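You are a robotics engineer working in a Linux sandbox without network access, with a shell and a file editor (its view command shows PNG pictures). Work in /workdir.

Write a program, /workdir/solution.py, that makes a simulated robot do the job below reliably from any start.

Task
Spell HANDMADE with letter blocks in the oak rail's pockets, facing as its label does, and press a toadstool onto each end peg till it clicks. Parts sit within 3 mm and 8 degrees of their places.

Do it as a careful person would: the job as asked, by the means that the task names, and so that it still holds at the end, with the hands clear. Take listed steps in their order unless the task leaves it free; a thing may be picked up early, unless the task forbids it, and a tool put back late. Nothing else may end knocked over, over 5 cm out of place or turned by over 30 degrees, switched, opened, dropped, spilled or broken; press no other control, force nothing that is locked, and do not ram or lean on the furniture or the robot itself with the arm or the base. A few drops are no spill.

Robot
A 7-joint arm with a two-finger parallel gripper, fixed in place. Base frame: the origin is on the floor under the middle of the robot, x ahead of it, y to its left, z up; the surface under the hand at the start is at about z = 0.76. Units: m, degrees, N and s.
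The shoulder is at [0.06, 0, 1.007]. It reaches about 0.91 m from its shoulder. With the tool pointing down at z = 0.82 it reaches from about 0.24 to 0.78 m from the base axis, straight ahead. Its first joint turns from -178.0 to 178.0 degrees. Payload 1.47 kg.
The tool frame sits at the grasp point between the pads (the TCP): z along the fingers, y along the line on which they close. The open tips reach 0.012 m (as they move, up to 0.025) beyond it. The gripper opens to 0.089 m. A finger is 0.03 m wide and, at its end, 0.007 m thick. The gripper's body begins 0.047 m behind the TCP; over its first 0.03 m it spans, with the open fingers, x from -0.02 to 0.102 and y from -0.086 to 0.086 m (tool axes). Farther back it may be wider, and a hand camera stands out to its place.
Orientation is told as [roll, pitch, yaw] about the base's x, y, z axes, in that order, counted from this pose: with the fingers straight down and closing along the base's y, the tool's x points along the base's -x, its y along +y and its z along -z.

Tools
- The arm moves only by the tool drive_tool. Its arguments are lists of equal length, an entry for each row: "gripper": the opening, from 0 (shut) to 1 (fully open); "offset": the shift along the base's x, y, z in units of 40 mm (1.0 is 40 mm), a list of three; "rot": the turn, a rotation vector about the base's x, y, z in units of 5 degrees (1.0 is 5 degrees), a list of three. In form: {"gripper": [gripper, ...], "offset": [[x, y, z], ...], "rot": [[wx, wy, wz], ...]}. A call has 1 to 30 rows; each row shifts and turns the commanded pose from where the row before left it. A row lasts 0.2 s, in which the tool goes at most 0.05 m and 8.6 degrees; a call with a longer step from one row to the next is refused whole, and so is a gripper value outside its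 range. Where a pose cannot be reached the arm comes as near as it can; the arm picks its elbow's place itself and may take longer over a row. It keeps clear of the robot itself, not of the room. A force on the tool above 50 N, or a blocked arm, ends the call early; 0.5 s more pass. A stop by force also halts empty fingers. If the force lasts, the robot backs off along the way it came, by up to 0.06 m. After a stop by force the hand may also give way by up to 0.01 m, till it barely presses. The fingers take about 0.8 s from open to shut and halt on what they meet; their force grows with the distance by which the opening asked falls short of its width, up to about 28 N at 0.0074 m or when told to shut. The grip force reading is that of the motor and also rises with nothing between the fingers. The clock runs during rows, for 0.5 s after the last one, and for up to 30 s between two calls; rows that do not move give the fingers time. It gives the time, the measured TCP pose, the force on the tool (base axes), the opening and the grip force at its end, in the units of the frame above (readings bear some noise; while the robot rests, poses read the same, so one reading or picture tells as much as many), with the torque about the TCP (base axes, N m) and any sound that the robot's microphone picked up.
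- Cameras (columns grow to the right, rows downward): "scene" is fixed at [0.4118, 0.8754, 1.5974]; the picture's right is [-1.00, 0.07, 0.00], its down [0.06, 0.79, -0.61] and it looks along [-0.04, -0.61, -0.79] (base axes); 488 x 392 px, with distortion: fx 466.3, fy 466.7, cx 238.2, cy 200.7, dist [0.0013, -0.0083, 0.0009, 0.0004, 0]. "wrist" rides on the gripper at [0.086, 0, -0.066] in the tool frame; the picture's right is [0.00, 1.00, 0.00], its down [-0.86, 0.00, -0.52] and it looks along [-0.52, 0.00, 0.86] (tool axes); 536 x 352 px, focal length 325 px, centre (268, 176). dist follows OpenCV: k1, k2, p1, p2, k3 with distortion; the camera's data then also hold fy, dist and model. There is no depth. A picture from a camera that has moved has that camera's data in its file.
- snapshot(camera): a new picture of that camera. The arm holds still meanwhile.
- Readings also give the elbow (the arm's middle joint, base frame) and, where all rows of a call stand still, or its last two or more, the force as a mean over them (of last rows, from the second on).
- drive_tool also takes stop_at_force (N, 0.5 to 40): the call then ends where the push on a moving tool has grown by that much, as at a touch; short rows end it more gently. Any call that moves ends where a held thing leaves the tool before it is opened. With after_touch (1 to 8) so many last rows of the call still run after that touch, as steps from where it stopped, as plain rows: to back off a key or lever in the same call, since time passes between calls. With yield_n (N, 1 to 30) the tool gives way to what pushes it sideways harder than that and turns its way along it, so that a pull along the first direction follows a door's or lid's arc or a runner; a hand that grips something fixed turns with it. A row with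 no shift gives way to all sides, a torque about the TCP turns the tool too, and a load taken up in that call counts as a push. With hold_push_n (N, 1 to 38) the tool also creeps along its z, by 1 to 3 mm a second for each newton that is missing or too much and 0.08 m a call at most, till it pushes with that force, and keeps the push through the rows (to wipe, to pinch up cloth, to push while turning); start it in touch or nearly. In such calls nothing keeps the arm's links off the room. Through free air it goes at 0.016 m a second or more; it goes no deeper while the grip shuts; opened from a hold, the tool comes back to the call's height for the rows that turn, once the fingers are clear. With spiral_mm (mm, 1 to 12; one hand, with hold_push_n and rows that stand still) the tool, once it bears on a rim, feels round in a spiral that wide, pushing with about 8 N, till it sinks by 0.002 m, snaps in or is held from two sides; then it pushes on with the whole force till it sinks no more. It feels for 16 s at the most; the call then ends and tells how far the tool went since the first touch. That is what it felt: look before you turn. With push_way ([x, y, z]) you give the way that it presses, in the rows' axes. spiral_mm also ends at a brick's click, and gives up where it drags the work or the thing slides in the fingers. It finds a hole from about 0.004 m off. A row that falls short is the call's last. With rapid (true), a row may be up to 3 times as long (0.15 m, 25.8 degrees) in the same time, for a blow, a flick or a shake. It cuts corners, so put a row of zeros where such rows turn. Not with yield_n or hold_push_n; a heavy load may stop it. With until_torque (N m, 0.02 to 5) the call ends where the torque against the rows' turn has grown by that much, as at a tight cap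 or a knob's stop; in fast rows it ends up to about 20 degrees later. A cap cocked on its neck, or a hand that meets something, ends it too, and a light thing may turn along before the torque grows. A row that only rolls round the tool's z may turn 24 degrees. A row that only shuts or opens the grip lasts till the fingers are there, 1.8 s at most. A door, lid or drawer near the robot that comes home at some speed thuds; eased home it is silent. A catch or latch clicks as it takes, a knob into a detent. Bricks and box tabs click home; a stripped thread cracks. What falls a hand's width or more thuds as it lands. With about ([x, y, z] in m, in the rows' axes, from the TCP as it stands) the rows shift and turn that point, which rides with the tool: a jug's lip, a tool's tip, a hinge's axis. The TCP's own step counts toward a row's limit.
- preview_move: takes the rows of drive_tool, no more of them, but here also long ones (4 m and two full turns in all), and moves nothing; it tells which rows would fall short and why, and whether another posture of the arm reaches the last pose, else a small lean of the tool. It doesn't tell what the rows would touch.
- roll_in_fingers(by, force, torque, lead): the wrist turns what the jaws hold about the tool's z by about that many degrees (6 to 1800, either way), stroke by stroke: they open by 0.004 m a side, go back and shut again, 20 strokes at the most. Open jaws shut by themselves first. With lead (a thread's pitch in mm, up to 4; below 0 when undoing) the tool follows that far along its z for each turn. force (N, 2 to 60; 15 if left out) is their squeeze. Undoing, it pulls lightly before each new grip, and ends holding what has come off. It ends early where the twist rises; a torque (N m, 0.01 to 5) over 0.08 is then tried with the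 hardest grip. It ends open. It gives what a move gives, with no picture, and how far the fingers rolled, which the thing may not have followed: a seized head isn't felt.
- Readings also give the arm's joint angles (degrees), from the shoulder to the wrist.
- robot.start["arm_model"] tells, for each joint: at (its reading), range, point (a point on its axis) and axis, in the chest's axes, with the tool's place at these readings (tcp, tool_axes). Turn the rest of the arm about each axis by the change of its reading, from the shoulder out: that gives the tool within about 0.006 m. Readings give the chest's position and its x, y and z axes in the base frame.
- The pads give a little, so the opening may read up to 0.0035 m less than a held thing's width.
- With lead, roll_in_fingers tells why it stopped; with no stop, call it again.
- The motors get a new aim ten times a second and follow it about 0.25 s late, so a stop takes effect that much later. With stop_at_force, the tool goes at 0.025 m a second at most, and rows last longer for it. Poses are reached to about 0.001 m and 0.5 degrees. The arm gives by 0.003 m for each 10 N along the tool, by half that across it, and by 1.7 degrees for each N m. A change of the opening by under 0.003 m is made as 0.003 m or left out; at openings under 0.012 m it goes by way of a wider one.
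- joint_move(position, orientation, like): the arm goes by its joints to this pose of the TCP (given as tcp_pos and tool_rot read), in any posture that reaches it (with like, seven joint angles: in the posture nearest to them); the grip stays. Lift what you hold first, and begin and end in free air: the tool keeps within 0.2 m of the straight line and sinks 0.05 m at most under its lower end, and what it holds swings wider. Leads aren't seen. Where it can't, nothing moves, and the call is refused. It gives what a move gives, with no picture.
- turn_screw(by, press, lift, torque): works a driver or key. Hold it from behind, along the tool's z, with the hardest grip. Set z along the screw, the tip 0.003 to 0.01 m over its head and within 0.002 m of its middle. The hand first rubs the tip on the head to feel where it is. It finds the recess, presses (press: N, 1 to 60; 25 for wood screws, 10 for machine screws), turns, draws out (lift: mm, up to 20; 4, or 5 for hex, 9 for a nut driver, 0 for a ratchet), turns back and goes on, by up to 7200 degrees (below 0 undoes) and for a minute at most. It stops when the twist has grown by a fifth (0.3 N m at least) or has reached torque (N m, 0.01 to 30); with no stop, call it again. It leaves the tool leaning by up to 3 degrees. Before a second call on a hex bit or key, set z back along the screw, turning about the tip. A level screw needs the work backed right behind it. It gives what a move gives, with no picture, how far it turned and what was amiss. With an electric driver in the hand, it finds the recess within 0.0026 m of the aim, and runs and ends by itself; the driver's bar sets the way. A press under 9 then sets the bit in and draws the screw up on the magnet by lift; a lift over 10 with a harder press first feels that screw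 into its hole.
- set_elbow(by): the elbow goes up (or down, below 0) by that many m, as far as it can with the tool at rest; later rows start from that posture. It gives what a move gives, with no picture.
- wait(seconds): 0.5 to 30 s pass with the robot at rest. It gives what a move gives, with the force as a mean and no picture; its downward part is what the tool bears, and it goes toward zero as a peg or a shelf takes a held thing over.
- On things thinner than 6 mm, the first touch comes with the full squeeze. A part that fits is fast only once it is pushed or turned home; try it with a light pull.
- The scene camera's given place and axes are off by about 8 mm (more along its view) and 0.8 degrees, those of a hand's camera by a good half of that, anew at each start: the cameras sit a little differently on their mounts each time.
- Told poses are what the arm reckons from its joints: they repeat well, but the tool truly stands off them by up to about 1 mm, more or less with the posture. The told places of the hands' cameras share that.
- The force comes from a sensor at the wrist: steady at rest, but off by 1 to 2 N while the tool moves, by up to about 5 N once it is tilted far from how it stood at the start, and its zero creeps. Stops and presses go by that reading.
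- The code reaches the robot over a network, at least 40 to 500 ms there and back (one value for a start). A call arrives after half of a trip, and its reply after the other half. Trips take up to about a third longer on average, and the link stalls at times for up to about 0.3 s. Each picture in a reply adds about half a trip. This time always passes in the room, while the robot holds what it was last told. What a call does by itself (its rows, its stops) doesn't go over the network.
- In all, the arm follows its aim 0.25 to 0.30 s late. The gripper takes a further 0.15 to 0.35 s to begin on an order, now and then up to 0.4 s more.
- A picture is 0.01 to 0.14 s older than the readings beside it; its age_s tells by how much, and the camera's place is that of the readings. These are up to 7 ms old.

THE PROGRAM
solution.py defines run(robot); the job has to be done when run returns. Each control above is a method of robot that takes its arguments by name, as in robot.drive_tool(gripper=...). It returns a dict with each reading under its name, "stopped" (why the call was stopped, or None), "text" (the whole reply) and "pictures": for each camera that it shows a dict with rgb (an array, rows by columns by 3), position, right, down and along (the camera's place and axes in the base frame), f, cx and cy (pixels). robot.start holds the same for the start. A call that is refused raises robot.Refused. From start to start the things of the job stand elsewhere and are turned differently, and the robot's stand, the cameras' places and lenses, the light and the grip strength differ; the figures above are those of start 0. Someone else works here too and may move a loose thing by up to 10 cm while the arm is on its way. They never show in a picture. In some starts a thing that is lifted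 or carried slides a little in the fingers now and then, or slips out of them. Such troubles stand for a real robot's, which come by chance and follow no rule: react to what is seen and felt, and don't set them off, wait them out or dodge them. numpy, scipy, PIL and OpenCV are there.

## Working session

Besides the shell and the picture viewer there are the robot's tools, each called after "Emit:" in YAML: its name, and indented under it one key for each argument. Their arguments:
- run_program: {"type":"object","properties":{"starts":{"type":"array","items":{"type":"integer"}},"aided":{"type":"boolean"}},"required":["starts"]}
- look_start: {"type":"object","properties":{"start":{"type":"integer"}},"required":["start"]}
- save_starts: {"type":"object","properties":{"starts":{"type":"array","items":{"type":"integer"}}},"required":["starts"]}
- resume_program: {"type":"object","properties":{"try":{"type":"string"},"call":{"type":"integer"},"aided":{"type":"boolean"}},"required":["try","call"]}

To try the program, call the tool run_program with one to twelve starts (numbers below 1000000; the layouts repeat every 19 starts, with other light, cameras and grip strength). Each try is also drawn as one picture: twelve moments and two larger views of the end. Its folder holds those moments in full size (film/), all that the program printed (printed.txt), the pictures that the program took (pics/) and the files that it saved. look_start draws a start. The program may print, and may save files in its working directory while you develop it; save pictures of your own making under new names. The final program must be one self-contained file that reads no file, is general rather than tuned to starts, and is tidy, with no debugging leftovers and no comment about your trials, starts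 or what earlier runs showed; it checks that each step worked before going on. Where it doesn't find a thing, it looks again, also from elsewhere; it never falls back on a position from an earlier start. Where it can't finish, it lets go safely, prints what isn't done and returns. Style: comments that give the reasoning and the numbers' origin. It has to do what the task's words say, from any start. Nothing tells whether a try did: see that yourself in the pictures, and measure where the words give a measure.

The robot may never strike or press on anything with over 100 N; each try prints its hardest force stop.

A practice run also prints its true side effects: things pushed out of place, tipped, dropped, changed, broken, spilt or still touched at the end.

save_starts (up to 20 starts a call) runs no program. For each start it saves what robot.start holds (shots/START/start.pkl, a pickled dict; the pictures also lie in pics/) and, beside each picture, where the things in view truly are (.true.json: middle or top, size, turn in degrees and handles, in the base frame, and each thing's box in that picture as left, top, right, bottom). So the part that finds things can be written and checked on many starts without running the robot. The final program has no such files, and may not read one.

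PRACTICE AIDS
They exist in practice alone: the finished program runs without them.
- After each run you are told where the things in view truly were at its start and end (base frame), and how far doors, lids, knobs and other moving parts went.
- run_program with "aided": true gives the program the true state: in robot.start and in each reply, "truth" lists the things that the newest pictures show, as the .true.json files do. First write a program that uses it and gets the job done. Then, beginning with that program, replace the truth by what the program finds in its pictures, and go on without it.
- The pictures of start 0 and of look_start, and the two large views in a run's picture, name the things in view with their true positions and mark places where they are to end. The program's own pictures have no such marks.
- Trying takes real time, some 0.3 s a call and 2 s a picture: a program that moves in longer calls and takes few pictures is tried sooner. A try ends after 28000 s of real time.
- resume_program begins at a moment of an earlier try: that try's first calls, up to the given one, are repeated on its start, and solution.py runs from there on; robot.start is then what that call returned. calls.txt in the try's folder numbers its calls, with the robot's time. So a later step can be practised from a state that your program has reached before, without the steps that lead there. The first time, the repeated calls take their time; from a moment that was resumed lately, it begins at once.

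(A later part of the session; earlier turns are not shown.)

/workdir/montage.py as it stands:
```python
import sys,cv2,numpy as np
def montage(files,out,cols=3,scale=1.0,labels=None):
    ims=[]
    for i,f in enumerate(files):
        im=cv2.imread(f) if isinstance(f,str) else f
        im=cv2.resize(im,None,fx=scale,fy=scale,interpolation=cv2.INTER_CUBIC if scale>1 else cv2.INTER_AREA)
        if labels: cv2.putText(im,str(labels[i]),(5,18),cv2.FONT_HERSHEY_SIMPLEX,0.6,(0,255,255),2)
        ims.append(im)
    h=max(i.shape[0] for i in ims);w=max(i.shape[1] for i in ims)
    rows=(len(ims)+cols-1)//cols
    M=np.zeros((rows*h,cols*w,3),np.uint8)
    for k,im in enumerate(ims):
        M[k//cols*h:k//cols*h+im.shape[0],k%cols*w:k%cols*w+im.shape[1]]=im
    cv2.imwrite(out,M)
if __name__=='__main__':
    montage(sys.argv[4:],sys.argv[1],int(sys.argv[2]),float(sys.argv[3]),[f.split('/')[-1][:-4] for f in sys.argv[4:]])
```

```bash
cd /workdir; cat src/h_job.py; cat dev_tail.py
```

```text
# ---------------------------------------------------------------- the job

# Survey views as (x, y in the rail's frame, bearing against the rail, pitch, distance). The far ones
# overlap along the rail and beyond its ends; the near ones, from three sides, calibrate the camera.
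SURVEY = [(0.40, -0.04, 0, 28, 0.34), (0.14, 0, 0, 31, 0.19), (0.07, -0.04, 0, 28, 0.36), (-0.12, 0, 0, 31, 0.19),
          (-0.25, -0.04, 0, 28, 0.36), (0, -0.035, 50, 40, 0.26), (0.14, 0, -90, 25, 0.24),
          (0.20, -0.04, 180, 28, 0.36), (-0.08, -0.04, 180, 28, 0.36), (-0.14, 0, 180, 31, 0.19),
          (-0.38, -0.02, 180, 28, 0.34)]
ROUNDS = 3           # over all places, each ending with a look at the sign
TRIES = 7            # for each place: turning a block that stands on its head takes three of them
TOUCH = 3.5          # N: just over the 2 N by which the force reading is off while the tool moves
TILT = (6.0, 9.5)    # degrees along and across a block: each lifts the next bottom corner by 3.6 mm


class Job:
    def __init__(self, robot):
        self.robot = robot
        self.arm = Arm(robot)
        self.scene = Scene(self.arm)
        self.planner = Planner(self.arm, self.scene)

    # ------------------------------------------------------------ moving and looking

    def move(self, *frames, **options):
        """A move that is meant to touch nothing."""
        stopped = self.arm.go(*frames, **options)
        self.check_hold()
        if stopped:
            raise Trouble(stopped)

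    def feel(self, *frames, force=TOUCH, step=0.002):
        """A slow move that ends at a touch; tells whether it did."""
        stopped = self.arm.go(*frames, step=step, stop_at_force=force)
        self.check_hold()
        return bool(stopped)

    def check_hold(self):
        scene = self.scene
        if scene.held and (self.arm.width < 0.012 or "left" in str(self.arm.reply["stopped"])):
            scene.let_go()
            raise Trouble("it slipped out of the fingers")

    def straighten(self):
        """A move by the joints may sag by 0.05 m, so it starts from that much higher than a travel."""
        rise = self.scene.table + TRAVEL_HEIGHT + 0.11 - self.arm.tool[2, 3]
        if rise > 0:
            with contextlib.suppress(FellShort):
                self.move(shifted(self.arm.tool, UP * rise), step=0.03)
        self.arm.straighten()
        self.check_hold()

    def travel(self, goal, opening=None):
        """Up, across over everything, and down to the goal; from the plain posture if it won't go from this one."""
        def across():
            here, loaded = self.arm.tool, self.scene.held is not None
            way = [self.planner.raised(here, loaded), self.planner.raised(goal, loaded), goal]
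            way = [b for a, b in zip([here] + way, way) if not np.allclose(a, b)]
            self.move(*way, opening=opening, step=0.03 if loaded else ROW_SHIFT)

        try:
            across()
        except FellShort:
            self.straighten()
            across()

    def go_to_see(self, target, bearings, pitch, distance):
        """Bring the camera to the nearest pose in reach from which it sees the target like this."""
        outward = rot_z(heading(target - self.arm.shoulder))
        options = []
        for bearing, swing, tip, lean in itertools.product(bearings, (0, 15, -15, 30, -30), (0, 10, -10), range(0, 41, 10)):
            tool = camera_aim(np.zeros(3), bearing + swing, pitch + tip, distance)
            tool = shifted(pose(turn(outward @ [0, -lean, 0])) @ tool, target)
            tool = self.planner.raised(tool, self.scene.held is not None)
            if self.arm.reaches(tool, 0.015):
                way = abs(self.arm.polar(tool) - self.arm.polar(self.arm.tool))[5] / 30
                options.append((abs(swing) + abs(tip) + 0.8 * lean + way, tool))
        if not options:
            return False
        self.travel(min(options, key=lambda option: option[0])[1], None if self.scene.held else FULL_OPENING)
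        return True

    def see(self, target, bearings, pitch, distance):
        return self.scene.look() if self.go_to_see(target, bearings, pitch, distance) else None

    def survey_views(self, rail, stations):
        for x, y, bearing, pitch, distance in stations:
            if self.go_to_see(apply(rail, [x, y, 0]), [heading(rail[:3, 0]) + bearing], pitch, distance):
                yield self.scene.picture()

    def rough_rail(self):
        """The rail to within a few centimetres, its -y side toward the robot."""
        level = self.scene.table + RAIL[2]
        score, rail = search_rail(View(self.robot.snapshot(camera="scene")["pictures"]["scene"]), level)
        for bearing in (60, 20, -20, -60, 100, -100):
            if score > 0.55:
                return rail if apply(inverse(rail), self.arm.shoulder)[1] < 0 else rail @ pose(rot_z(180))
            if self.go_to_see(rot_z(bearing) @ [0.6, 0, level], [bearing], 30, 0.4):
                score, rail = search_rail(self.scene.picture(), level)
        raise Trouble("the rail wasn't found")

    def survey(self):
        """Find the rail, the camera's mount, the label's side and the parts."""
        self.straighten()
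        scene, rail = self.scene, self.rough_rail()
        for view in self.survey_views(rail, [(0, 0, 0, 28, 0.36)]):
            _, rail = match_rail(view, rail, 0.07, np.arange(-6, 6.1, 1.0), 0.002, margin=0.007)
        views = list(self.survey_views(rail, SURVEY))
        rail, mount, used = calibrate(views, count_pockets(views, rail))
        if used < 4:
            raise Trouble("the rail wasn't seen well enough")
        scene.mount, scene.table = mount, rail[2, 3] - RAIL[2]
        scene.rail = rail = self.label_side(views, rail)
        for view in views:
            scene.follow_parts(view)

    def label_side(self, views, rail):
        """The rail's frame with the label on its -y side."""
        contrasts = [label_contrast(views, rail, -1), None]
        if contrasts[0] is None or contrasts[0] < 0.15:
            more = list(self.survey_views(rail, [(0, -0.035, 90, 45, 0.26), (0, 0.035, -90, 45, 0.26)]))
            contrasts = [label_contrast(views + more, rail, side) for side in (-1, 1)]
        front, back = (0.15 if contrast is None else contrast for contrast in contrasts)
        return rail if front >= back else rail @ pose(rot_z(180))

    def find_rail_again(self):
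        """Pockets look all alike, so the views take in both ends, on the side that the fingers don't hide."""
        scene, pitch = self.scene, POCKET_X[1] - POCKET_X[0]
        views = list(self.survey_views(scene.rail, [(0.16, 0, 180, 25, 0.36), (0, -0.04, -90, 25, 0.38),
                                                    (-0.16, 0, 0, 25, 0.36)]))
        in_hand = solids(scene.held.kind, scene.held.frame) if scene.held else []
        guesses = [scene.rail] + [match_rail(view, scene.rail, 0.14, np.arange(-45, 45.1, 1.5), 0.003, in_hand)[1]
                                  for view in views]
        fits = [scene.fit_rail(views, guess @ pose(place=[x, 0, 0]), (7, 5, 3, 2))
                for guess in guesses for x in (0, pitch, -pitch)]
        best = max(fits, key=lambda fitted: fitted.worth)
        if best.share < 0.45:
            raise Trouble("the rail wasn't found again")
        scene.move_rail(best.frame)
        scene.rail_lost = False

    def search(self, kind):
        """Look for a missing part: where it was last seen, then over the table and farther afield."""
        scene, examined = self.scene, []
        near = scene.last_seen.get(kind)
        stations = []
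        if near is not None:
            x, y, _ = apply(inverse(scene.rail), near)
            stations = [(x, y, 0, 20, 0.3), (x, y, 180, 20, 0.3), (x, y, 90, 20, 0.38)]
        stations += SURVEY + [(x, y, 90, 25, 0.34) for y, way in ((-0.16, 1), (0.18, -1)) for x in way * np.array([-0.45, -0.15, 0.15, 0.45])]
        for view in self.survey_views(scene.rail, stations):
            scene.follow_parts(view)
            patches = list(paint_patches(view, kind, scene.table, scene.solids()))
            for place in sorted(patches, key=lambda p: norm(p - (view.place if near is None else near))):
                if scene.lacks(kind) and all(norm(place - other) > 0.035 for other in examined):
                    examined.append(place)
                    self.examine(kind, place)
            if not scene.lacks(kind):
                return

    def examine(self, kind, place):
        """Two near pictures from different sides give a part's pose, however it lies."""
        outward, views = heading(place - self.arm.shoulder), []
        for bearing in (outward - 55, outward + 55):
            view = self.see(place, [bearing], 30, 0.21)
            views += [view] if view else []
            if not self.scene.lacks(kind):
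                return
        if views:
            self.scene.identify(kind, views, place)

    def learn_facing(self, part):
        """H and N look alike from both sides on top, and a lying block may hide a letter: see its other faces."""
        sides = [heading(part.frame[:3, k]) for k in (1, 2) if abs(part.frame[2, k]) < 0.8]
        for bearings in [[side, side + 180] for side in sides] + [[side + turned] for side in sides for turned in (20, 200)]:
            if not part.facing_known and part in self.scene.parts:
                self.see(part.frame[:3, 3], bearings, 45, 0.2)
        if part not in self.scene.parts:
            raise Trouble("it isn't where it was")

    # ------------------------------------------------------------ handling

    def pick(self, part, plan):
        scene, planned = self.scene, part.frame
        self.travel(backed(planned @ plan.hold, HOVER), plan.opening)
        scene.look()
        change = inverse(planned) @ part.frame
        if part not in scene.parts or norm(change[:3, 3]) > 0.008 or norm(turn_of(change[:3, :3])) > 15:
            raise Trouble("it isn't as it was last seen")
        tool = part.frame @ plan.hold
        if self.planner.room(tool, plan.width, plan.opening, scene.obstacles(part)) < 0:
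            raise Trouble("there is no room for the fingers")
        if not self.feel(backed(tool, HOVER - 0.01), tool, step=0.005):
            self.arm.grip(0)
            if abs(self.arm.width - plan.width + 0.001) < 0.003 and scene.take(part):
                part.slot = None
                return self.move(self.planner.raised(self.arm.tool, True), step=0.015)
            scene.held = None
            self.arm.grip(plan.opening)
        part.failed_holds.append(plan.hold)
        self.move(backed(self.arm.tool, HOVER))
        scene.look()
        raise Trouble("the fingers didn't close on it as they should")

    def holding(self, frame):
        """The tool's pose that brings the held part to this one."""
        return frame @ inverse(self.scene.in_hand)

    def release(self, goal, slot=None):
        """Open, draw back, and see whether the part still stands at its goal."""
        scene, part = self.scene, self.scene.held
        place = inverse(scene.rail) @ goal
        scene.held, part.frame, part.distance = None, goal, np.inf
        self.arm.grip(self.arm.width + 0.013)
        self.move(backed(self.arm.tool, HOVER), step=0.015)
        view = scene.picture()
        scene.follow_rail(view)
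        goal = goal if slot is None else scene.rail @ place
        frame, share, _ = fit_part([view], part.kind, goal, ON_TABLE, (7, 5, 3, 2), scene.obstacles(part))
        # Touch has shown it to be home. Had it come up again onto the rim, it would seem 7 mm off.
        if share < 0.45 or (slot is not None and norm((frame - goal)[:3, 3]) > 0.0045):
            scene.lose(part)
            raise Trouble("it doesn't stand as it should")
        part.frame, part.slot = frame if slot is None else goal, slot
        part.read(view, scene.obstacles(part))

    def come_over(self, place, height):
        """Bring the held part to just over a pose, given as a function since rail and hold get measured anew."""
        self.travel(self.planner.raised(self.holding(place(height)), True))
        self.scene.look()
        if self.scene.rail_lost:
            self.find_rail_again()
            self.travel(self.planner.raised(self.holding(place(height)), True))
            self.scene.look()
        if self.feel(self.holding(place(height + 0.02)), self.holding(place(height)), step=0.005):
            raise Trouble("something is in the way")
        self.scene.look()
        if self.scene.rail_lost:
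            raise Trouble("the rail isn't where it was")

    def set_down(self, plan):
        self.come_over(lambda height: shifted(plan.goal, UP * height), 0.008)
        self.feel(self.holding(shifted(plan.goal, UP * -0.004)))
        self.release(plan.goal)

    def insert(self, plan):
        """Set a block into its pocket, one bottom corner first.

        The pocket leaves 0.8 mm on each side, about what the arm misses by. Tilted, the block has
        over 2 mm to spare; its corner then finds the pocket's, and it is stood up there."""
        scene, part = self.scene, self.scene.held

        def tilted(signs, tilt, outward, height):
            seat = scene.rail @ SLOTS[plan.slot][1]
            corner = np.array([*signs, -1]) * BLOCK / 2
            axes = rot_y(signs[0] * tilt * TILT[0]) @ rot_x(-signs[1] * tilt * TILT[1])
            return seat @ pose(axes, corner - axes @ corner + [*(signs * outward), POCKET[2] + height])

        def merit(signs):
            tool = self.holding(tilted(signs, 1, 0, -0.003))
            room = self.planner.room(tool, plan.width, plan.width, scene.obstacles(part))
            return min(room, 0.004) * 100 + min(self.arm.slack(tool)[1], 0.06) * 5 - lean_of(tool) / 100

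        signs = max((np.array(s) for s in itertools.product((-1, 1), repeat=2)), key=merit)
        inward = np.array([-0.002, -0.0015])
        self.come_over(lambda height: tilted(signs, 1, inward, height), 0.008)
        for _ in range(3):
            # The corner dips in by 3.4 mm before the raised edges touch the rim.
            self.move(self.holding(tilted(signs, 1, inward, 0.004)), step=0.002)
            self.feel(self.holding(tilted(signs, 1, inward, -0.006)), step=0.0012)
            depth = max(scene.foot_height() + 0.0006, -0.004)
            # 1.4 mm is the play and a little more: the arm or the loose rail gives by the rest.
            way = [tilted(signs, tilt, 0.0014, depth) for tilt in np.linspace(1, 0, 6)]
            self.move(*map(self.holding, way), step=0.0015)
            self.feel(*(self.holding(tilted(signs, 0, 0.0003, h)) for h in (depth - 0.002, -POCKET[2] - 0.004)), force=6)
            if scene.foot_height() < min(depth - 0.005, 0.004 - POCKET[2]):
                return self.release(scene.rail @ SLOTS[plan.slot][1], plan.slot)
            if scene.foot_height() > depth - 0.003:
                scene.foot_touches(0)
            self.move(shifted(self.arm.tool, UP * (0.008 - scene.foot_height())), step=0.004)
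            self.move(self.holding(tilted(signs, 1, inward, 0.008)), step=0.004)
            scene.look()
        raise Trouble("it didn't go into its pocket")

    def press_on(self, plan):
        """Feel a toadstool onto its peg and press it home."""
        scene, yawed = self.scene, plan.goal[:3, :3]

        def over_peg(height, offset=(0, 0)):
            return pose(yawed, apply(scene.rail @ SLOTS[plan.slot][1], [*offset, height]))

        self.come_over(over_peg, PEG_HEIGHT + 0.007)
        part, clicks = scene.held, self.arm.clicks
        # The peg's chamfer takes up 1 mm, so tries 1.5 mm apart leave no gaps.
        for k, offset in enumerate(np.r_[[[0, 0]] * 2, lathe([(0.0015, 0)], 6)[:, :2], lathe([(0.003, 0)], 12)[:, :2]]):
            self.move(self.holding(over_peg(PEG_HEIGHT + 0.003, offset)), step=0.002)
            self.feel(self.holding(over_peg(-0.004, offset)), force=5, step=0.0015)
            if scene.foot_height() < PEG_HEIGHT / 2:
                break
            scene.foot_touches(PEG_HEIGHT)
            self.move(shifted(self.arm.tool, UP * 0.006), step=0.003)
            if k == 0:
                scene.look()
        else:
            raise Trouble("it didn't find its peg")
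        part.clicked = self.arm.clicks > clicks or self.press()
        self.release(over_peg(0), plan.slot)

    def press(self):
        """Push down till a click is heard, and let off again; tells whether it was.

        The arm gives, so each step of 2.5 mm adds 4 to 8 N. Push fits take 24 N at the most, and
        one that is nearly home has 2 mm to go: beyond that the cap is sliding in the fingers."""
        arm, clicks, level, steps = self.arm, self.arm.clicks, self.arm.tool[2, 3], 0
        while arm.clicks == clicks and arm.push < 30 and level - arm.tool[2, 3] < 0.006 and steps < 12:
            steps += 1
            arm.nudge(UP * -0.0025)
        arm.nudge(UP * 0.0025 * (steps - 1))
        return arm.clicks > clicks

    def press_on_top(self, part):
        """Shut fingers can push harder than a grip on the cap holds."""
        top = apply(part.frame, [0, 0, TOP_Z])
        outward = rot_z(heading(top - self.arm.shoulder))
        leaned = (outward @ rot_y(-lean) @ rot_z(-90) @ DOWN for lean in range(0, 31, 5))
        tools = (pose(axes, top - axes[:, 2] * fingertip(0)) for axes in leaned)
        tool = next((t for t in tools if self.arm.reaches(self.planner.raised(t, False))), None)
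        if tool is None:
            raise Trouble("it is out of reach")
        self.travel(shifted(tool, UP * 0.015), 0)
        part.clicked = self.feel(shifted(tool, UP * -0.006)) and self.press()
        self.move(shifted(self.arm.tool, UP * 0.02))

    def put_back(self):
        """Be rid of a held part without dropping it: on a free spot or, failing that, right below."""
        scene = self.scene
        for _ in range(3):
            with contextlib.suppress(Trouble, self.robot.Refused):
                plan = scene.held and self.planner.way_back()
                if plan:
                    self.set_down(plan)
        if scene.held:
            with contextlib.suppress(Trouble):
                self.feel(shifted(self.arm.tool, UP * (scene.table - self.arm.tool[2, 3])), step=0.004)
        if scene.held:
            scene.let_go()
            self.arm.grip(self.arm.width + 0.013)
            with contextlib.suppress(Trouble):
                self.move(backed(self.arm.tool, HOVER), step=0.015)

    # ------------------------------------------------------------ the whole

    def done(self, slot):
        part = self.scene.seated(slot)
        return part is not None and (part.kind != TOADSTOOL or part.clicked)

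    def fill(self, slot):
        """One try at a place; a part that can't go there at once is first put where it can."""
        kind, scene = SLOTS[slot][0], self.scene
        if scene.rail_lost:
            self.find_rail_again()
        if scene.seated(slot):
            return self.press_on_top(scene.seated(slot))
        if scene.lacks(kind):
            self.search(kind)
        if not scene.loose(kind):
            raise Stuck("none was found")
        # Of two alike, the nearer one; a part that lies on the rail is thus cleared first.
        place = (scene.rail @ SLOTS[slot][1])[:3, 3]
        for part in sorted(scene.loose(kind), key=lambda p: norm(p.frame[:3, 3] - place) - (p.frame[2, 3] > place[2] - 0.01)):
            self.learn_facing(part)
            plan = (part.facing_known and self.planner.direct(part, slot)) or self.planner.detour(part)
            if plan:
                self.pick(part, plan)
                place_it = self.set_down if plan.slot is None else self.press_on if kind == TOADSTOOL else self.insert
                return place_it(plan)
        raise Stuck("no grasp was found")

    def inspect(self):
        """Read the sign from the label's side; what is missing or faces away is to be done again."""
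        scene = self.scene
        for x in (0.16, 0, -0.16):
            self.see(apply(scene.rail, [x, 0, 0.02]), [heading(scene.rail[:3, 1])], 45, 0.24)
            if scene.rail_lost:
                self.find_rail_again()
        for part in scene.parts:
            if part.slot is not None and part.kind != TOADSTOOL and part.frame[:3, 1] @ scene.rail[:3, 1] < 0:
                part.slot = None

    def work(self):
        for _ in range(ROUNDS):
            if self.scene.rail is None:
                self.attempt("rail", self.survey)
        if self.scene.rail is None:
            return
        # The word comes first; the second pass adds the pegs.
        for slots in (range(len(WORD)), range(len(SLOTS))):
            for _ in range(ROUNDS):
                for slot in slots:
                    for _ in range(TRIES):
                        if self.done(slot) or not self.attempt(SLOTS[slot][0], self.fill, slot):
                            break
                self.attempt("sign", self.inspect)
                if all(map(self.done, slots)):
                    break

    def attempt(self, what, step, *arguments):
        """Runs a step and leaves the hand empty; tells whether another try is worth while."""
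        try:
            step(*arguments)
        except (Trouble, self.robot.Refused) as trouble:
            print(f"{what}: {trouble}")
            self.put_back()
            return not isinstance(trouble, Stuck)
        return True

    def finish(self):
        self.put_back()
        with contextlib.suppress(Trouble):
            self.move(self.planner.raised(self.arm.tool, True))
        left = [f"{kind} (place {slot + 1})" for slot, (kind, _) in enumerate(SLOTS) if not self.done(slot)]
        print("Not done: " + ", ".join(left) if left else "HANDMADE is spelt and both toadstools have clicked home.")


def run(robot):
    job = Job(robot)
    try:
        job.work()
    finally:
        job.finish()


# ================= development logging =================
import pickle, time, traceback
_log = open('log.txt', 'w'); _pics = []
np.set_printoptions(suppress=True, precision=2, linewidth=220)
_NAMES = {'red':'H','blue':'A','green':'N','orange':'D','purple':'M','pink':'E','teal':'F','black':'W','wooden':'toadstool'}
_print = print
_state = {}
def L(*a):
    _print(*a, file=_log, flush=True)
def print(*a):
    L('PRINT', *a); _print(*a)
def _rel(frame):
    sc = _state['job'].scene
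    f = inverse(sc.rail) @ frame if sc.rail is not None else frame
    return '%s%s' % (np.round(f[:3, 3] * 1000, 1), np.round(turn_of(f[:3, :3]), 1))
def _wrap(cls, name, before=None, after=None):
    f = getattr(cls, name)
    def g(self, *a, **k):
        if before: before(self, *a, **k)
        r = f(self, *a, **k)
        if after: after(self, r, *a, **k)
        return r
    setattr(cls, name, g)
def _drove(arm, r, offsets, turns, **k):
    sc = _state['job'].scene; rp = arm.reply; _state['calls'] += 1
    extra = [l for l in rp['text'].split('\n') if l.startswith(('heard', 'out of'))]
    L('    go t=%.1f n=%d %s' % (rp['time'], len(offsets), k or ''), 'tcp', np.round(arm.tool[:3, 3] * 1000, 1), 'F', rp['wrist_force'], 'w', rp['gripper_width'], 'J', np.round(rp['joint angles'])[[2, 4, 6]].astype(int),
      ('held ' + _rel(arm.tool @ sc.in_hand)) if sc.held else '', (r or '')[:110], *extra)
_drive = Arm.drive
def _drive2(arm, offsets, turns, **k):
    r = 'RAISED'
    try:
        r = _drive(arm, offsets, turns, **k); return r
    finally: _drove(arm, r, offsets, turns, **k)
Arm.drive = _drive2
class _Robot:
    def __init__(s, r): s._r = r
    def __getattr__(s, n): return getattr(s._r, n)
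    def snapshot(s, camera):
        r = s._r.snapshot(camera=camera); _state['truth'] = r.get('truth', [])
        job = _state['job']; sc = job.scene
        p = dict(r['pictures'][camera]); p['rgb'] = cv2.imencode('.png', np.asarray(p['rgb']))[1]
        _pics.append(dict(camera=camera, pic=p, truth=r.get('truth'), tool=job.arm.tool, width=job.arm.width, mount=sc.mount, rail=sc.rail,
                          parts=[(q.kind, q.frame, q.slot, q is sc.held) for q in sc.parts], in_hand=sc.in_hand))
        L('  PIC', len(_pics) - 1, camera)
        return r
def _true(kind, frame):
    c = [t for t in _state.get('truth') or [] if ('letter' in t['name'] or 'toad' in t['name']) and _NAMES[t['name'].split()[0]] == kind]
    if not c: return ''
    t = min(c, key=lambda t: norm(t['centre'] - frame[:3, 3]))
    return 'err %s yaw %.0f/%.0f tilt %.0f/%s' % (np.round((frame[:3, 3] - t['centre']) * 1000, 1), heading(frame[:3, 0]), t['yaw'], angle_between(frame[:3, 2], UP), t['tilt'])
def _parts(sc):
    for p in sc.parts:
        e = letter_evidence(p.readings)
        L('   part', p.kind, p.slot, _rel(p.frame), 'margin %.2f' % (e[0] - e[1:].max()), 'd %.2f' % p.distance)
def _railfit(sc, r, views, guess, reaches):
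    L('    railfit', _rel(r[0]), 'share %.2f n %d worth %d' % r[1:])
_wrap(Scene, 'fit_rail', after=_railfit)
def _held_before(sc, view): _state['ih'] = sc.in_hand
def _held(sc, r, view):
    d = sc.in_hand[:3, 3] - _state['ih'][:3, 3]
    L('    held', sc.held.kind, 'slid', np.round(d * 1000, 1), np.round(turn_of(sc.in_hand[:3, :3] @ _state['ih'][:3, :3].T), 1), 'share %.2f' % sc.hold_share, _true(sc.held.kind, sc.held.frame))
_wrap(Scene, 'follow_held', _held_before, _held)
_wrap(Scene, 'take', lambda sc, part: _state.update(ih=inverse(sc.arm.tool) @ part.frame), _held)
def _fp_before(sc, view): _state['before'] = list(sc.parts)
def _fp(sc, r, view):
    for p in _state['before']:
        if p not in sc.parts: L('    GONE', p.kind, p.slot, _rel(p.frame))
    for p in sc.parts:
        if p not in _state['before']: L('    NEW', p.kind, _rel(p.frame))
_wrap(Scene, 'follow_parts', _fp_before, _fp)
_wrap(Job, 'survey', after=lambda j, r: (L('SURVEY rail', j.scene.rail[:3, 3] * 1000, heading(j.scene.rail[:3, 0]), 'mount', j.scene.mount[:3, 3] * 1000, turn_of(j.scene.mount[:3, :3])), _parts(j.scene)))
_wrap(Job, 'fill', before=lambda j, slot: L('FILL', slot, SLOTS[slot][0], 'cpu %.0f' % time.process_time()))
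_wrap(Job, 'pick', before=lambda j, part, plan: L(' PICK', part.kind, _rel(part.frame), 'lean %.0f->%.0f' % (lean_of(part.frame @ plan.hold), lean_of(plan.goal @ plan.hold)), 'w', plan.width, plan.opening, 'goal', _rel(plan.goal), plan.slot, 'cpu %.0f' % time.process_time()))
for _n in ('insert', 'press_on', 'set_down', 'release', 'search', 'find_rail_again', 'inspect', 'press_on_top', 'examine', 'put_back', 'straighten', 'restore'):
    if hasattr(Job, _n): _wrap(Job, _n, before=lambda j, *a, _n=_n, **k: L(' ' + _n.upper()))
_fit_part = fit_part
def fit_part(views, kind, frame, sigma, reaches=(4, 3, 2), *a, **k):
    r = _fit_part(views, kind, frame, sigma, reaches, *a, **k)
    import sys
    who = sys._getframe(1).f_code.co_name
    if who in ('release', 'identify', 'any_pose'): L('   FIT', who, kind, _rel(r[0]), 'moved', np.round((r[0] - frame)[:3, 3] * 1000, 1), 'share %.2f n %d' % r[1:], _true(kind, r[0]))
    return r
_wrap(Job, '__init__', after=lambda j, r, robot: _state.update(job=j, calls=0))
_run = run
def run(robot):
    try:
        _run(_Robot(robot))
    except Exception:
        L(traceback.format_exc()); _print(traceback.format_exc()[-600:])
    L('END cpu %.0f' % time.process_time()); _parts(_state['job'].scene)
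    pickle.dump(_pics, open('pics.pkl', 'wb'))
```

```bash
cd /workdir; cat lib.py; cat t22.py; ls runs/015_start4; cat show.py | head -40
```

```text
import glob,pickle,sys,time
for f in sorted(glob.glob('/workdir/src/*.py'),key=lambda f:(f.split('/')[-1].split('_')[0])): exec(compile(open(f).read(),f,'exec'))
np.set_printoptions(suppress=True,precision=2,linewidth=200)
cv2.setNumThreads(1)
NAMES={'red':'H','blue':'A','green':'N','orange':'D','purple':'M','pink':'E','teal':'F','black':'W','wooden':'toadstool'}
def true_things(tr):
    return [(NAMES[t['name'].split()[0]],pose(rot_z(t['yaw']),np.array(t['centre'])),t) for t in tr if 'letter' in t['name'] or 'toad' in t['name']]
def true_rail(tr):
    r=[t for t in tr if 'rail' in t['name']][0]; return pose(rot_z(r['yaw']),[*r['centre'][:2],0.8])
def load_pics(run):
    return pickle.load(open('/workdir/runs/%s/pics.pkl'%run,'rb'))
def view_of(P):
    p=dict(P['pic']);p['rgb']=cv2.imdecode(p['rgb'],1)
    v=View(p,P['mount'],finger_boxes(P['width'],P['tool'])) if P['camera']=='wrist' else View(p)
    v.raw=p['rgb'][:,:,::-1].copy();return v
def overlay(v,edges,centre=None,z=1.0,size=None):
    size=size or tuple(int(a*z) for a in v.size)
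    c=v.size/2 if centre is None else centre
    M=np.array([[z,0,size[0]/2-z*c[0]],[0,z,size[1]/2-z*c[1]]])
    im=cv2.warpAffine(v.raw,M,size,flags=cv2.INTER_CUBIC)
    for e in edges:
        if len(e.points):
            for q,a in zip(v.project(e.points),e.agreeing()): cv2.circle(im,tuple(np.round(M@[*q,1]).astype(int).tolist()),1,(0,255,0) if a else (0,0,255),-1)
    return im
from lib import *
import os
for run in sorted(os.listdir('runs')):
    if not run.startswith(tuple(sys.argv[1:])): continue
    P=load_pics(run); seen=[]; out=[]
    for i,p in enumerate(P):
        for t in p['truth'] or []:
            c=np.array(t['centre'])
            if t['tilt']>15 and not any(h for *_,h in p['parts']) and ('letter' in t['name'] or 'toad' in t['name']) and not any(n==t['name'] and norm(c-o)<0.004 for n,o in seen):
                seen.append((t['name'],c)); out.append((i,NAMES[t['name'].split()[0]],c.round(3).tolist(),t['tilt'],t['foot_top_z']))
    print(run,*out,sep='\n   ')
calls.txt
film
film.png
log.txt
pics
pics.pkl
printed.txt
solution.py
"""show.py run cols zoom n n n ...: pictures with the parts as believed AFTER the picture"""
from lib import *
from montage import montage
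P=load_pics(sys.argv[1]);ims=[];z=float(sys.argv[3]);ns=[int(a) for a in sys.argv[4:]]
for n in ns:
    v=view_of(P[n]);Q=P[min(n+1,len(P)-1)];E=[]
    if Q['rail'] is not None and P[n]['camera']=='wrist':
        parts=[(k,(P[n]['tool']@Q['in_hand'] if any(h2 and k2==k for k2,_,_,h2 in P[n]['parts']) and (h or norm(f[:3,3]-(P[n]['tool']@Q['in_hand'])[:3,3])<.03) else f)) for k,f,s,h in Q['parts'] if not h or any(h2 for _,_,_,h2 in P[n]['parts'])]
        sol=[solids(k,f) for k,f in parts]
        E=[rail_edges(v,Q['rail'],2,sum(sol,[]))]
        for i,(k,f) in enumerate(parts): E+=part_edges(v,k,f,2,sum(sol[:i]+sol[i+1:],[rail_box(Q['rail'])]))
    ims.append(overlay(v,E,z=z))
montage(ims,'v/a.png',int(sys.argv[2]),1.0,ns)
```

```bash
cd /workdir; sed -i "s/t\['tilt'\]>15/t.get('tilt',0)>15/; s/t\['tilt'\],t\['foot_top_z'\]/t['tilt'],t.get('foot_top_z')/" t22.py; python3 t22.py 015 014 011 | cut -c1-140; grep -c DROP runs/015*/log.txt
```

```text
011_start21
011_start23
011_start25
011_start26
011_start28
011_start29
011_start30
011_start31
011_start33
011_start35
   (47, 'D', [0.652, 0.026, 0.777], 90, [0.76, 0.794])
   (50, 'D', [0.739, -0.016, 0.777], 90, [0.76, 0.794])
011_start36
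011_start37
   (126, 'D', [0.173, 0.042, 0.057], 90, [0.046, 0.068])
   (628, 'E', [0.596, -0.072, 0.011], 90, [0.0, 0.022])
014_start19
014_start20
014_start24
014_start25
014_start37
014_start38
014_start44
014_start56
014_start63
014_start75
014_start82
014_start94
015_start10
   (15, 'toadstool', [0.183, 0.417, 0.779], 180, [0.755, 0.802])
   (77, 'H', [0.426, 0.214, 0.777], 90, [0.76, 0.794])
   (77, 'N', [0.361, 0.175, 0.771], 90, [0.76, 0.782])
   (212, 'toadstool', [0.154, 0.445, 0.778], 71, [0.75, 0.806])
015_start12
   (15, 'toadstool', [0.096, 0.524, 0.779], 180, [0.755, 0.802])
   (50, 'H', [0.262, 0.424, 0.777], 90, [0.76, 0.794])
   (57, 'H', [0.192, 0.421, 0.777], 90, [0.76, 0.794])
015_start13
   (15, 'toadstool', [0.204, 0.568, 0.779], 180, [0.755, 0.802])
   (50, 'H', [0.448, 0.574, 0.771], 90, [0.76, 0.783])
   (60, 'H', [0.197, 0.419, 0.771], 90, [0.76, 0.782])
   (156, 'H', [0.201, 0.417, 0.771], 90, [0.76, 0.782])
015_start2
   (15, 'toadstool', [0.102, 0.626, 0.783], 135, [0.747, 0.818])
   (50, 'H', [0.433, 0.408, 0.771], 91, [0.76, 0.783])
015_start4
   (14, 'toadstool', [0.107, 0.467, 0.781], 122, [0.747, 0.815])
   (20, 'toadstool', [0.354, 0.341, 0.779], 180, [0.756, 0.803])
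   (50, 'H', [0.506, 0.435, 0.772], 90, [0.761, 0.783])
   (50, 'E', [0.534, 0.33, 0.771], 90, [0.76, 0.782])
   (56, 'H', [0.433, 0.154, 0.771], 90, [0.76, 0.782])
   (104, 'toadstool', [0.349, 0.341, 0.783], 166, [0.754, 0.812])
   (114, 'toadstool', [0.347, 0.345, 0.782], 159, [0.751, 0.813])
015_start8
   (15, 'toadstool', [0.148, 0.473, 0.779], 180, [0.755, 0.802])
   (67, 'H', [0.329, 0.467, 0.777], 90, [0.76, 0.794])
   (100, 'A', [0.154, 0.569, 0.777], 90, [0.76, 0.794])
runs/015_start10/log.txt:3
runs/015_start12/log.txt:3
runs/015_start13/log.txt:3
runs/015_start2/log.txt:2
runs/015_start4/log.txt:2
runs/015_start8/log.txt:3
```

```bash
cd /workdir; for s in 2 4 8 10 12 13; do echo "== $s"; grep -E "DROP|PRINT|PICK|SEARCH" runs/015_start$s/log.txt | cut -c1-150 | head -40; done
```

```text
== 2
 PICK toadstool [-347.7  -10.7  -16.5][-0.  -0.  46.1] lean 0->0 w 0.038 0.054 goal [-203.    -0.    23.5][  0.   0. -60.] 8 cpu 10
DROP toadstool row 4 of 15
PRINT toadstool: it slipped out of the fingers
 SEARCH
 PICK toadstool [ 164.2 -101.9  -16.5][ 0.   0.  45.2] lean 0->0 w 0.038 0.054 goal [-203.    -0.    23.5][  0.   0. 120.] 8 cpu 29
 PICK H [ 288.3 -102.6  -15. ][  0.   -0.  -48.4] lean 0->0 w 0.022 0.038 goal [-154.    0.   13.][0. 0. 0.] 0 cpu 30
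DROP H row 6 of 19
PRINT H: it slipped out of the fingers
 SEARCH
PRINT H: no grasp was found
 SEARCH
PRINT toadstool: none was found
 PICK A [-270.1  -34.8  -15.3][ -0.    0.  -42.3] lean 0->0 w 0.034 0.05 goal [-110.    0.   13.][0. 0. 0.] 1 cpu 49
PRINT H: no grasp was found
 SEARCH
PRINT toadstool: none was found
== 4
 PICK toadstool [-243.1 -158.9  -16.4][ 0.  -0.  42.3] lean 0->0 w 0.038 0.054 goal [-203.     0.    23.5][  0.   0. 100.] 8 cpu 10
PRINT toadstool: the fingers didn't close on it as they should
 SEARCH
 PICK toadstool [ 136.4 -142.3  -16.5][-0.   0.  46.4] lean 0->0 w 0.038 0.054 goal [-203.     0.    23.5][ 0.  0. 80.] 8 cpu 14
DROP toadstool row 3 of 16
PRINT toadstool: it slipped out of the fingers
 SEARCH
PRINT toadstool: no grasp was found
 PICK H [311.8  13.3 -14.9][-0.  0. 29.] lean 0->0 w 0.022 0.038 goal [-154.    0.   13.][0. 0. 0.] 0 cpu 33
DROP H row 9 of 18
PRINT H: it slipped out of the fingers
 SEARCH
 PICK H [  0.5 114.7 -28.7][-90.   -1.8   1.8] lean 0->0 w 0.034 0.05 goal [ 151.6 -136.7  -29.5][  -8.9  123.  -123. ] None cpu 36
PRINT H: it slipped out of the fingers
 SEARCH
 PICK H [ 153.  -133.7  -28.7][  -9.2  122.8 -122.8] lean 30->60 w 0.034 0.05 goal [ 193.  -202.6  -15.1][  0.   0. 180.] None cpu 38
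 PICK H [ 193.3 -203.6  -15.2][  -0.     0.  -179.1] lean 0->0 w 0.022 0.038 goal [-154.   -0.   13.][0. 0. 0.] 0 cpu 40
PRINT H: it slipped out of the fingers
 SEARCH
 PICK H [ 153.6 -145.3  -15.1][  0.    0.  146.4] lean 0->0 w 0.022 0.038 goal [-154.   -0.   13.][0. 0. 0.] 0 cpu 41
 SEARCH
PRINT toadstool: no grasp was found
 PICK A [-55.4 -88.1 -15.8][  0.1   0.1 132.7] lean 0->0 w 0.022 0.038 goal [-110.    0.   13.][0. 0. 0.] 1 cpu 63
PRINT A: the fingers didn't close on it as they should
 PICK A [-56.8 -89.8 -15.5][  0.1   0.1 135.6] lean 10->10 w 0.022 0.038 goal [-110.    0.   13.][0. 0. 0.] 1 cpu 64
PRINT A: the fingers didn't close on it as they should
 PICK A [-57.1 -90.3 -16.2][  0.1   0.  138.7] lean 0->0 w 0.022 0.038 goal [-110.   -0.   13.][0. 0. 0.] 1 cpu 65
PRINT A: the fingers didn't close on it as they should
 PICK A [-58.4 -90.3 -15. ][  0.1   0.  138.6] lean 0->0 w 0.022 0.038 goal [-110.    0.   13.][0. 0. 0.] 1 cpu 66
PRINT A: the fingers didn't close on it as they should
 PICK A [-57.4 -90.5 -15.8][  0.1  -0.  137.8] lean 20->20 w 0.022 0.038 goal [-110.    0.   13.][0. 0. 0.] 1 cpu 67
PRINT A: the fingers didn't close on it as they should
 PICK A [-58.1 -90.7 -15.2][  0.2  -0.  138.2] lean 10->10 w 0.022 0.038 goal [-110.    0.   13.][0. 0. 0.] 1 cpu 68
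PRINT A: the fingers didn't close on it as they should
 PICK A [-58.3 -90.2 -14.9][  0.2  -0.1 138.4] lean 10->10 w 0.022 0.038 goal [-110.   -0.   13.][0. 0. 0.] 1 cpu 69
PRINT A: the fingers didn't close on it as they should
 SEARCH
PRINT toadstool: no grasp was found
 SEARCH
PRINT toadstool: no grasp was found
== 8
 PICK toadstool [-362.5 -104.9  -16.5][-0.  -0.  48.9] lean 0->0 w 0.038 0.054 goal [-203.     0.    23.5][  -0.   -0. -160.] 8 cpu 10
DROP toadstool row 7 of 21
PRINT toadstool: it slipped out of the fingers
 SEARCH
 PICK toadstool [-27.1 303.7 -15.7][-0.  -0.  46.3] lean 15->15 w 0.038 0.054 goal [-203.     0.    23.5][  0.   0. 140.] 8 cpu 19
PRINT toadstool: the fingers didn't close on it as they should
 SEARCH
 PICK toadstool [292.8  -4.9 -15.7][ 0.   0.  54.7] lean 0->0 w 0.038 0.054 goal [-203.     0.    23.5][ 0.  0. 20.] 8 cpu 38
 PICK H [167.4 -82.3 -15.8][   0.    -0.  -121.8] lean 0->0 w 0.022 0.038 goal [-154.    0.   13.][0. 0. 0.] 0 cpu 40
DROP H row 13 of 17
PRINT H: it slipped out of the fingers
 SEARCH
PRINT H: no grasp was found
 SEARCH
PRINT toadstool: none was found
 PICK A [-302.    26.5  -15.1][   0.     0.  -105.8] lean 0->0 w 0.022 0.038 goal [-110.    0.   13.][0. 0. 0.] 1 cpu 60
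DROP A row 6 of 30
PRINT A: it slipped out of the fingers
 SEARCH
 PICK A [-302.7   15.8  -22.6][ 119.9   14.6 -119.9] lean 40->50 w 0.022 0.038 goal [-362.3   24.7  -15. ][  0.   0. 180.] None cpu 63
 PICK A [102.3 -84.5 -15.1][   0.    -0.1 -157.1] lean 0->0 w 0.022 0.038 goal [-110.    0.   13.][0. 0. 0.] 1 cpu 65
PRINT H: no grasp was found
 SEARCH
PRINT toadstool: stopped in row 5: the arm was blocked (arm near the robot's body); the commanded pose is now the measured one
 SEARCH
PRINT toadstool: stopped in row 5: the arm was blocked (arm near the robot's body); the commanded pose is now the measured one
 SEARCH
PRINT toadstool: none was found
== 10
 PICK toadstool [-126.4 -154.5  -16.5][ 0.  0. 33.] lean 0->0 w 0.038 0.054 goal [-203.     0.    23.5][  0.   0. 160.] 8 cpu 10
DROP toadstool row 10 of 17
PRINT toadstool: it slipped out of the fingers
 SEARCH
 PICK toadstool [-31.1 293.2 -15.9][ 0.  -0.  49.4] lean 25->25 w 0.038 0.054 goal [-203.     0.    23.5][  0.   0. 160.] 8 cpu 24
PRINT toadstool: it isn't as it was last seen
 SEARCH
 PICK toadstool [252.2 -91.6 -16. ][ 0.   0.  46.8] lean 0->0 w 0.038 0.054 goal [-203.     0.    23.5][  0.   0. 160.] 8 cpu 45
 PICK H [330.5 -89.5 -15.2][-0.  -0.  50.8] lean 0->0 w 0.022 0.038 goal [-154.    0.   13.][0. 0. 0.] 0 cpu 46
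DROP H row 4 of 19
PRINT H: it slipped out of the fingers
 SEARCH
 PICK H [130.7 -97.1 -22.8][-29.8  86.4  29.9] lean 45->45 w 0.022 0.03 goal [ 138.1 -123.   -15.2][  -0.   -0. -180.] None cpu 49
 PICK H [ 138.1 -123.9  -15.1][  0.    0.  179.5] lean 0->0 w 0.022 0.038 goal [-154.    0.   13.][0. 0. 0.] 0 cpu 51
 SEARCH
PRINT toadstool: none was found
 PICK A [-90.2 -88.6 -15.5][  -0.    -0.1 -123.3] lean 0->0 w 0.022 0.038 goal [-110.   -0.   13.][0. 0. 0.] 1 cpu 76
DROP A row 24 of 30
PRINT A: it slipped out of the fingers
 SEARCH
 PICK A [-124.5   -7.3   24.6][ 0.2 -0.3 73.1] lean 0->0 w 0.022 0.038 goal [-110.    0.   13.][0. 0. 0.] 1 cpu 91
PRINT A: the fingers didn't close on it as they should
 PICK A [-124.5   -7.4   24.5][ 0.2 -0.3 74. ] lean 10->10 w 0.022 0.038 goal [-110.    0.   13.][0. 0. 0.] 1 cpu 92
PRINT A: the fingers didn't close on it as they should
 PICK A [-124.2   -7.9   24.1][ 0.2 -0.3 74.6] lean 10->10 w 0.022 0.038 goal [-110.    0.   13.][0. 0. 0.] 1 cpu 93
PRINT A: the fingers didn't close on it as they should
 PICK A [-124.5   -7.5   24.3][ 0.2 -0.3 73.8] lean 0->0 w 0.022 0.038 goal [-110.    0.   13.][0. 0. 0.] 1 cpu 94
PRINT A: the fingers didn't close on it as they should
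 PICK A [-124.2   -7.2   24.6][ 0.2 -0.3 74.1] lean 0->0 w 0.022 0.038 goal [-110.    0.   13.][0. 0. 0.] 1 cpu 95
PRINT A: the fingers didn't close on it as they should
 PICK A [-124.5   -7.5   24.5][ 0.1 -0.3 74.1] lean 20->20 w 0.022 0.038 goal [-110.    0.   13.][0. 0. 0.] 1 cpu 96
PRINT A: the fingers didn't close on it as they should
 SEARCH
PRINT H: no grasp was found
 SEARCH
PRINT toadstool: none was found
 PICK A [-124.9   -7.1   24.4][ 0.1 -0.2 74.3] lean 0->0 w 0.034 0.05 goal [-139.6 -114.5  -15.2][0. 0. 0.] None cpu 140
 PICK A [-139.7 -114.8  -15.4][-0.  -0.  -0.5] lean 20->20 w 0.022 0.038 goal [-110.    0.   13.][0. 0. 0.] 1 cpu 142
== 12
 PICK toadstool [-317.2 -167.5  -16.5][ 0.  -0.  47.9] lean 0->0 w 0.038 0.054 goal [-203.     0.    23.5][  0.   0. 100.] 8 cpu 10
DROP toadstool row 5 of 10
PRINT toadstool: it slipped out of the fingers
 SEARCH
 PICK toadstool [ 330.4 -159.5  -16.5][ 0.   0.  42.3] lean 0->0 w 0.038 0.054 goal [-203.     0.    23.5][  0.   0. 180.] 8 cpu 29
 PICK H [-136.  -117.   -14.9][  0.    0.  -83.9] lean 0->0 w 0.022 0.038 goal [-154.    0.   13.][0. 0. 0.] 0 cpu 30
DROP H row 6 of 12
PRINT H: it slipped out of the fingers
 SEARCH
 PICK H [-104.1  -70.6  -22.7][ 46.6  81.  -46.6] lean 0->0 w 0.022 0.038 goal [-149.3 -123.7  -22.9][ 47.5  80.6 -47.5] None cpu 34
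 PICK H [-149.9 -123.5  -22.8][ 47.3  80.7 -47.3] lean 0->0 w 0.022 0.038 goal [-149.6 -123.9  -22.9][ 47.5  80.6 -47.5] None cpu 36
 PICK H [-150.4 -123.6  -22.8][ 47.5  80.6 -47.5] lean 0->0 w 0.022 0.038 goal [-150.1 -124.2  -22.9][ 47.5  80.6 -47.5] None cpu 37
 PICK H [-150.3 -123.1  -23. ][ 47.2  80.7 -47.2] lean 0->0 w 0.022 0.038 goal [-149.8 -124.   -22.9][ 47.5  80.6 -47.5] None cpu 39
 PICK H [-150.7 -124.1  -23.1][ 47.4  80.7 -47.4] lean 0->0 w 0.022 0.038 goal [-150.5 -124.4  -22.9][ 47.4  80.6 -47.4] None cpu 40
 PICK H [-150.4 -123.9  -23. ][ 47.8  80.5 -47.8] lean 0->0 w 0.022 0.038 goal [-150.2 -124.2  -22.9][ 47.5  80.6 -47.5] None cpu 42
 SEARCH
PRINT toadstool: none was found
 PICK A [120.  -78.9 -15.1][ 0.   0.  45.2] lean 0->0 w 0.022 0.038 goal [-110.    0.   13.][0. 0. 0.] 1 cpu 63
DROP A row 0 of 11
PRINT A: it slipped out of the fingers
 SEARCH
 PICK A [120.3 -78.7 -15. ][ 0. -0. 43.] lean 0->0 w 0.022 0.038 goal [-110.   -0.   13.][0. 0. 0.] 1 cpu 64
 PICK H [-150.8 -124.6  -23.8][ 47.2  80.8 -47.1] lean 0->0 w 0.022 0.038 goal [-151.  -124.1  -23.8][ 47.4  80.7 -47.4] None cpu 67
 PICK H [-150.9 -123.9  -24. ][ 46.9  80.9 -46.9] lean 0->0 w 0.022 0.038 goal [-150.8 -124.   -23.8][ 47.4  80.7 -47.4] None cpu 70
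 PICK H [-150.6 -123.7  -23.9][ 47.5  80.6 -47.5] lean 0->0 w 0.022 0.038 goal [-150.5 -123.9  -23.8][ 47.4  80.6 -47.4] None cpu 72
 PICK H [-150.5 -123.6  -24. ][ 47.2  80.7 -47.2] lean 0->0 w 0.022 0.038 goal [-150.4 -123.8  -23.8][ 47.4  80.6 -47.4] None cpu 74
 PICK H [-150.8 -123.5  -23.9][ 47.3  80.7 -47.3] lean 0->0 w 0.022 0.038 goal [-150.6 -123.9  -23.8][ 47.4  80.7 -47.4] None cpu 76
 PICK H [-150.6 -124.1  -24.1][ 47.2  80.8 -47.2] lean 0->0 w 0.022 0.038 goal [-150.7 -124.   -23.8][ 47.4  80.7 -47.4] None cpu 79
 PICK H [-150.3 -123.3  -23.9][ 47.3  80.7 -47.3] lean 0->0 w 0.022 0.038 goal [-150.1 -123.6  -23.8][ 47.5  80.6 -47.5] None cpu 81
 SEARCH
PRINT toadstool: none was found
== 13
 PICK toadstool [-262.1 -142.7  -16.5][-0.   0.  43.9] lean 0->0 w 0.038 0.054 goal [-203.     0.    23.5][  0.   0. 120.] 8 cpu 10
DROP toadstool row 1 of 12
PRINT toadstool: it slipped out of the fingers
 SEARCH
 PICK toadstool [328.1  23.9 -16.2][ 0.   0.  47.5] lean 0->0 w 0.038 0.054 goal [-203.     0.    23.5][  0.   0. 160.] 8 cpu 29
 PICK H [127.8  90.3 -15.1][  0.    0.  132.8] lean 0->0 w 0.022 0.038 goal [-154.    0.   13.][0. 0. 0.] 0 cpu 30
DROP H row 8 of 18
PRINT H: it slipped out of the fingers
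 SEARCH
 PICK H [-25.1  92.2 -28.3][  41.6 -101.  -101.1] lean 5->5 w 0.034 0.05 goal [ -93.3 -195.9  -29.1][88.2 21.1 21.1] None cpu 34
 PICK H [ -93.5 -195.4  -29.1][88.2 21.  21. ] lean 0->0 w 0.034 0.05 goal [ -93.3 -195.8  -29.1][88.2 21.1 21.1] None cpu 36
 PICK H [ -93.2 -195.4  -29. ][88.2 21.2 21.2] lean 0->0 w 0.034 0.05 goal [ -93.  -195.7  -29.1][88.2 21.  21. ] None cpu 38
 PICK H [ -93.4 -195.4  -29. ][88.1 21.6 21.6] lean 0->0 w 0.034 0.05 goal [ -93.1 -195.8  -29.1][88.2 21.1 21.1] None cpu 40
 PICK H [ -93.7 -195.   -28.9][88.2 21.3 21.3] lean 0->0 w 0.034 0.05 goal [ -93.3 -195.9  -29.1][88.2 21.1 21.1] None cpu 41
 PICK H [ -92.9 -195.3  -29.1][88.2 21.1 21.1] lean 0->0 w 0.034 0.05 goal [ -92.7 -195.6  -29.1][88.2 21.  21. ] None cpu 43
 SEARCH
PRINT toadstool: none was found
 PICK A [-140.3 -111.3  -15.5][  0.    0.1 108. ] lean 0->0 w 0.022 0.038 goal [-110.    0.   13.][0. 0. 0.] 1 cpu 64
DROP A row 4 of 16
PRINT A: it slipped out of the fingers
 SEARCH
 PICK A [-135.4  -69.3  -15.6][ 0.   0.  95.5] lean 0->0 w 0.022 0.034 goal [-110.    0.   13.][0. 0. 0.] 1 cpu 65
 PICK H [ -93.4 -194.3  -30.1][88.2 20.7 20.7] lean 0->0 w 0.034 0.05 goal [ -93.2 -194.7  -30.1][88.2 20.8 20.8] None cpu 69
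 PICK H [ -92.9 -193.1  -30. ][88.2 20.9 20.9] lean 0->0 w 0.034 0.05 goal [ -92.3 -194.2  -30.1][88.3 20.7 20.7] None cpu 71
 PICK H [ -92.3 -193.8  -30.1][88.2 20.9 20.9] lean 0->0 w 0.034 0.05 goal [ -92.1 -194.1  -30.1][88.3 20.7 20.7] None cpu 74
 PICK H [ -91.9 -193.9  -30.1][88.2 20.8 20.8] lean 0->0 w 0.034 0.05 goal [ -91.9 -194.   -30.1][88.3 20.7 20.7] None cpu 76
 PICK H [ -91.6 -193.3  -30. ][88.2 21.1 21.1] lean 0->0 w 0.034 0.05 goal [ -91.3 -193.7  -30.1][88.3 20.6 20.6] None cpu 79
 PICK H [ -91.6 -192.4  -30.1][88.2 21.1 21.1] lean 0->0 w 0.034 0.05 goal [ -91.  -193.6  -30.1][88.3 20.6 20.6] None cpu 81
 PICK H [ -91.  -192.8  -30.1][88.3 20.7 20.7] lean 0->0 w 0.034 0.05 goal [ -90.7 -193.4  -30.1][88.3 20.6 20.6] None cpu 84
 SEARCH
PRINT toadstool: none was found
```

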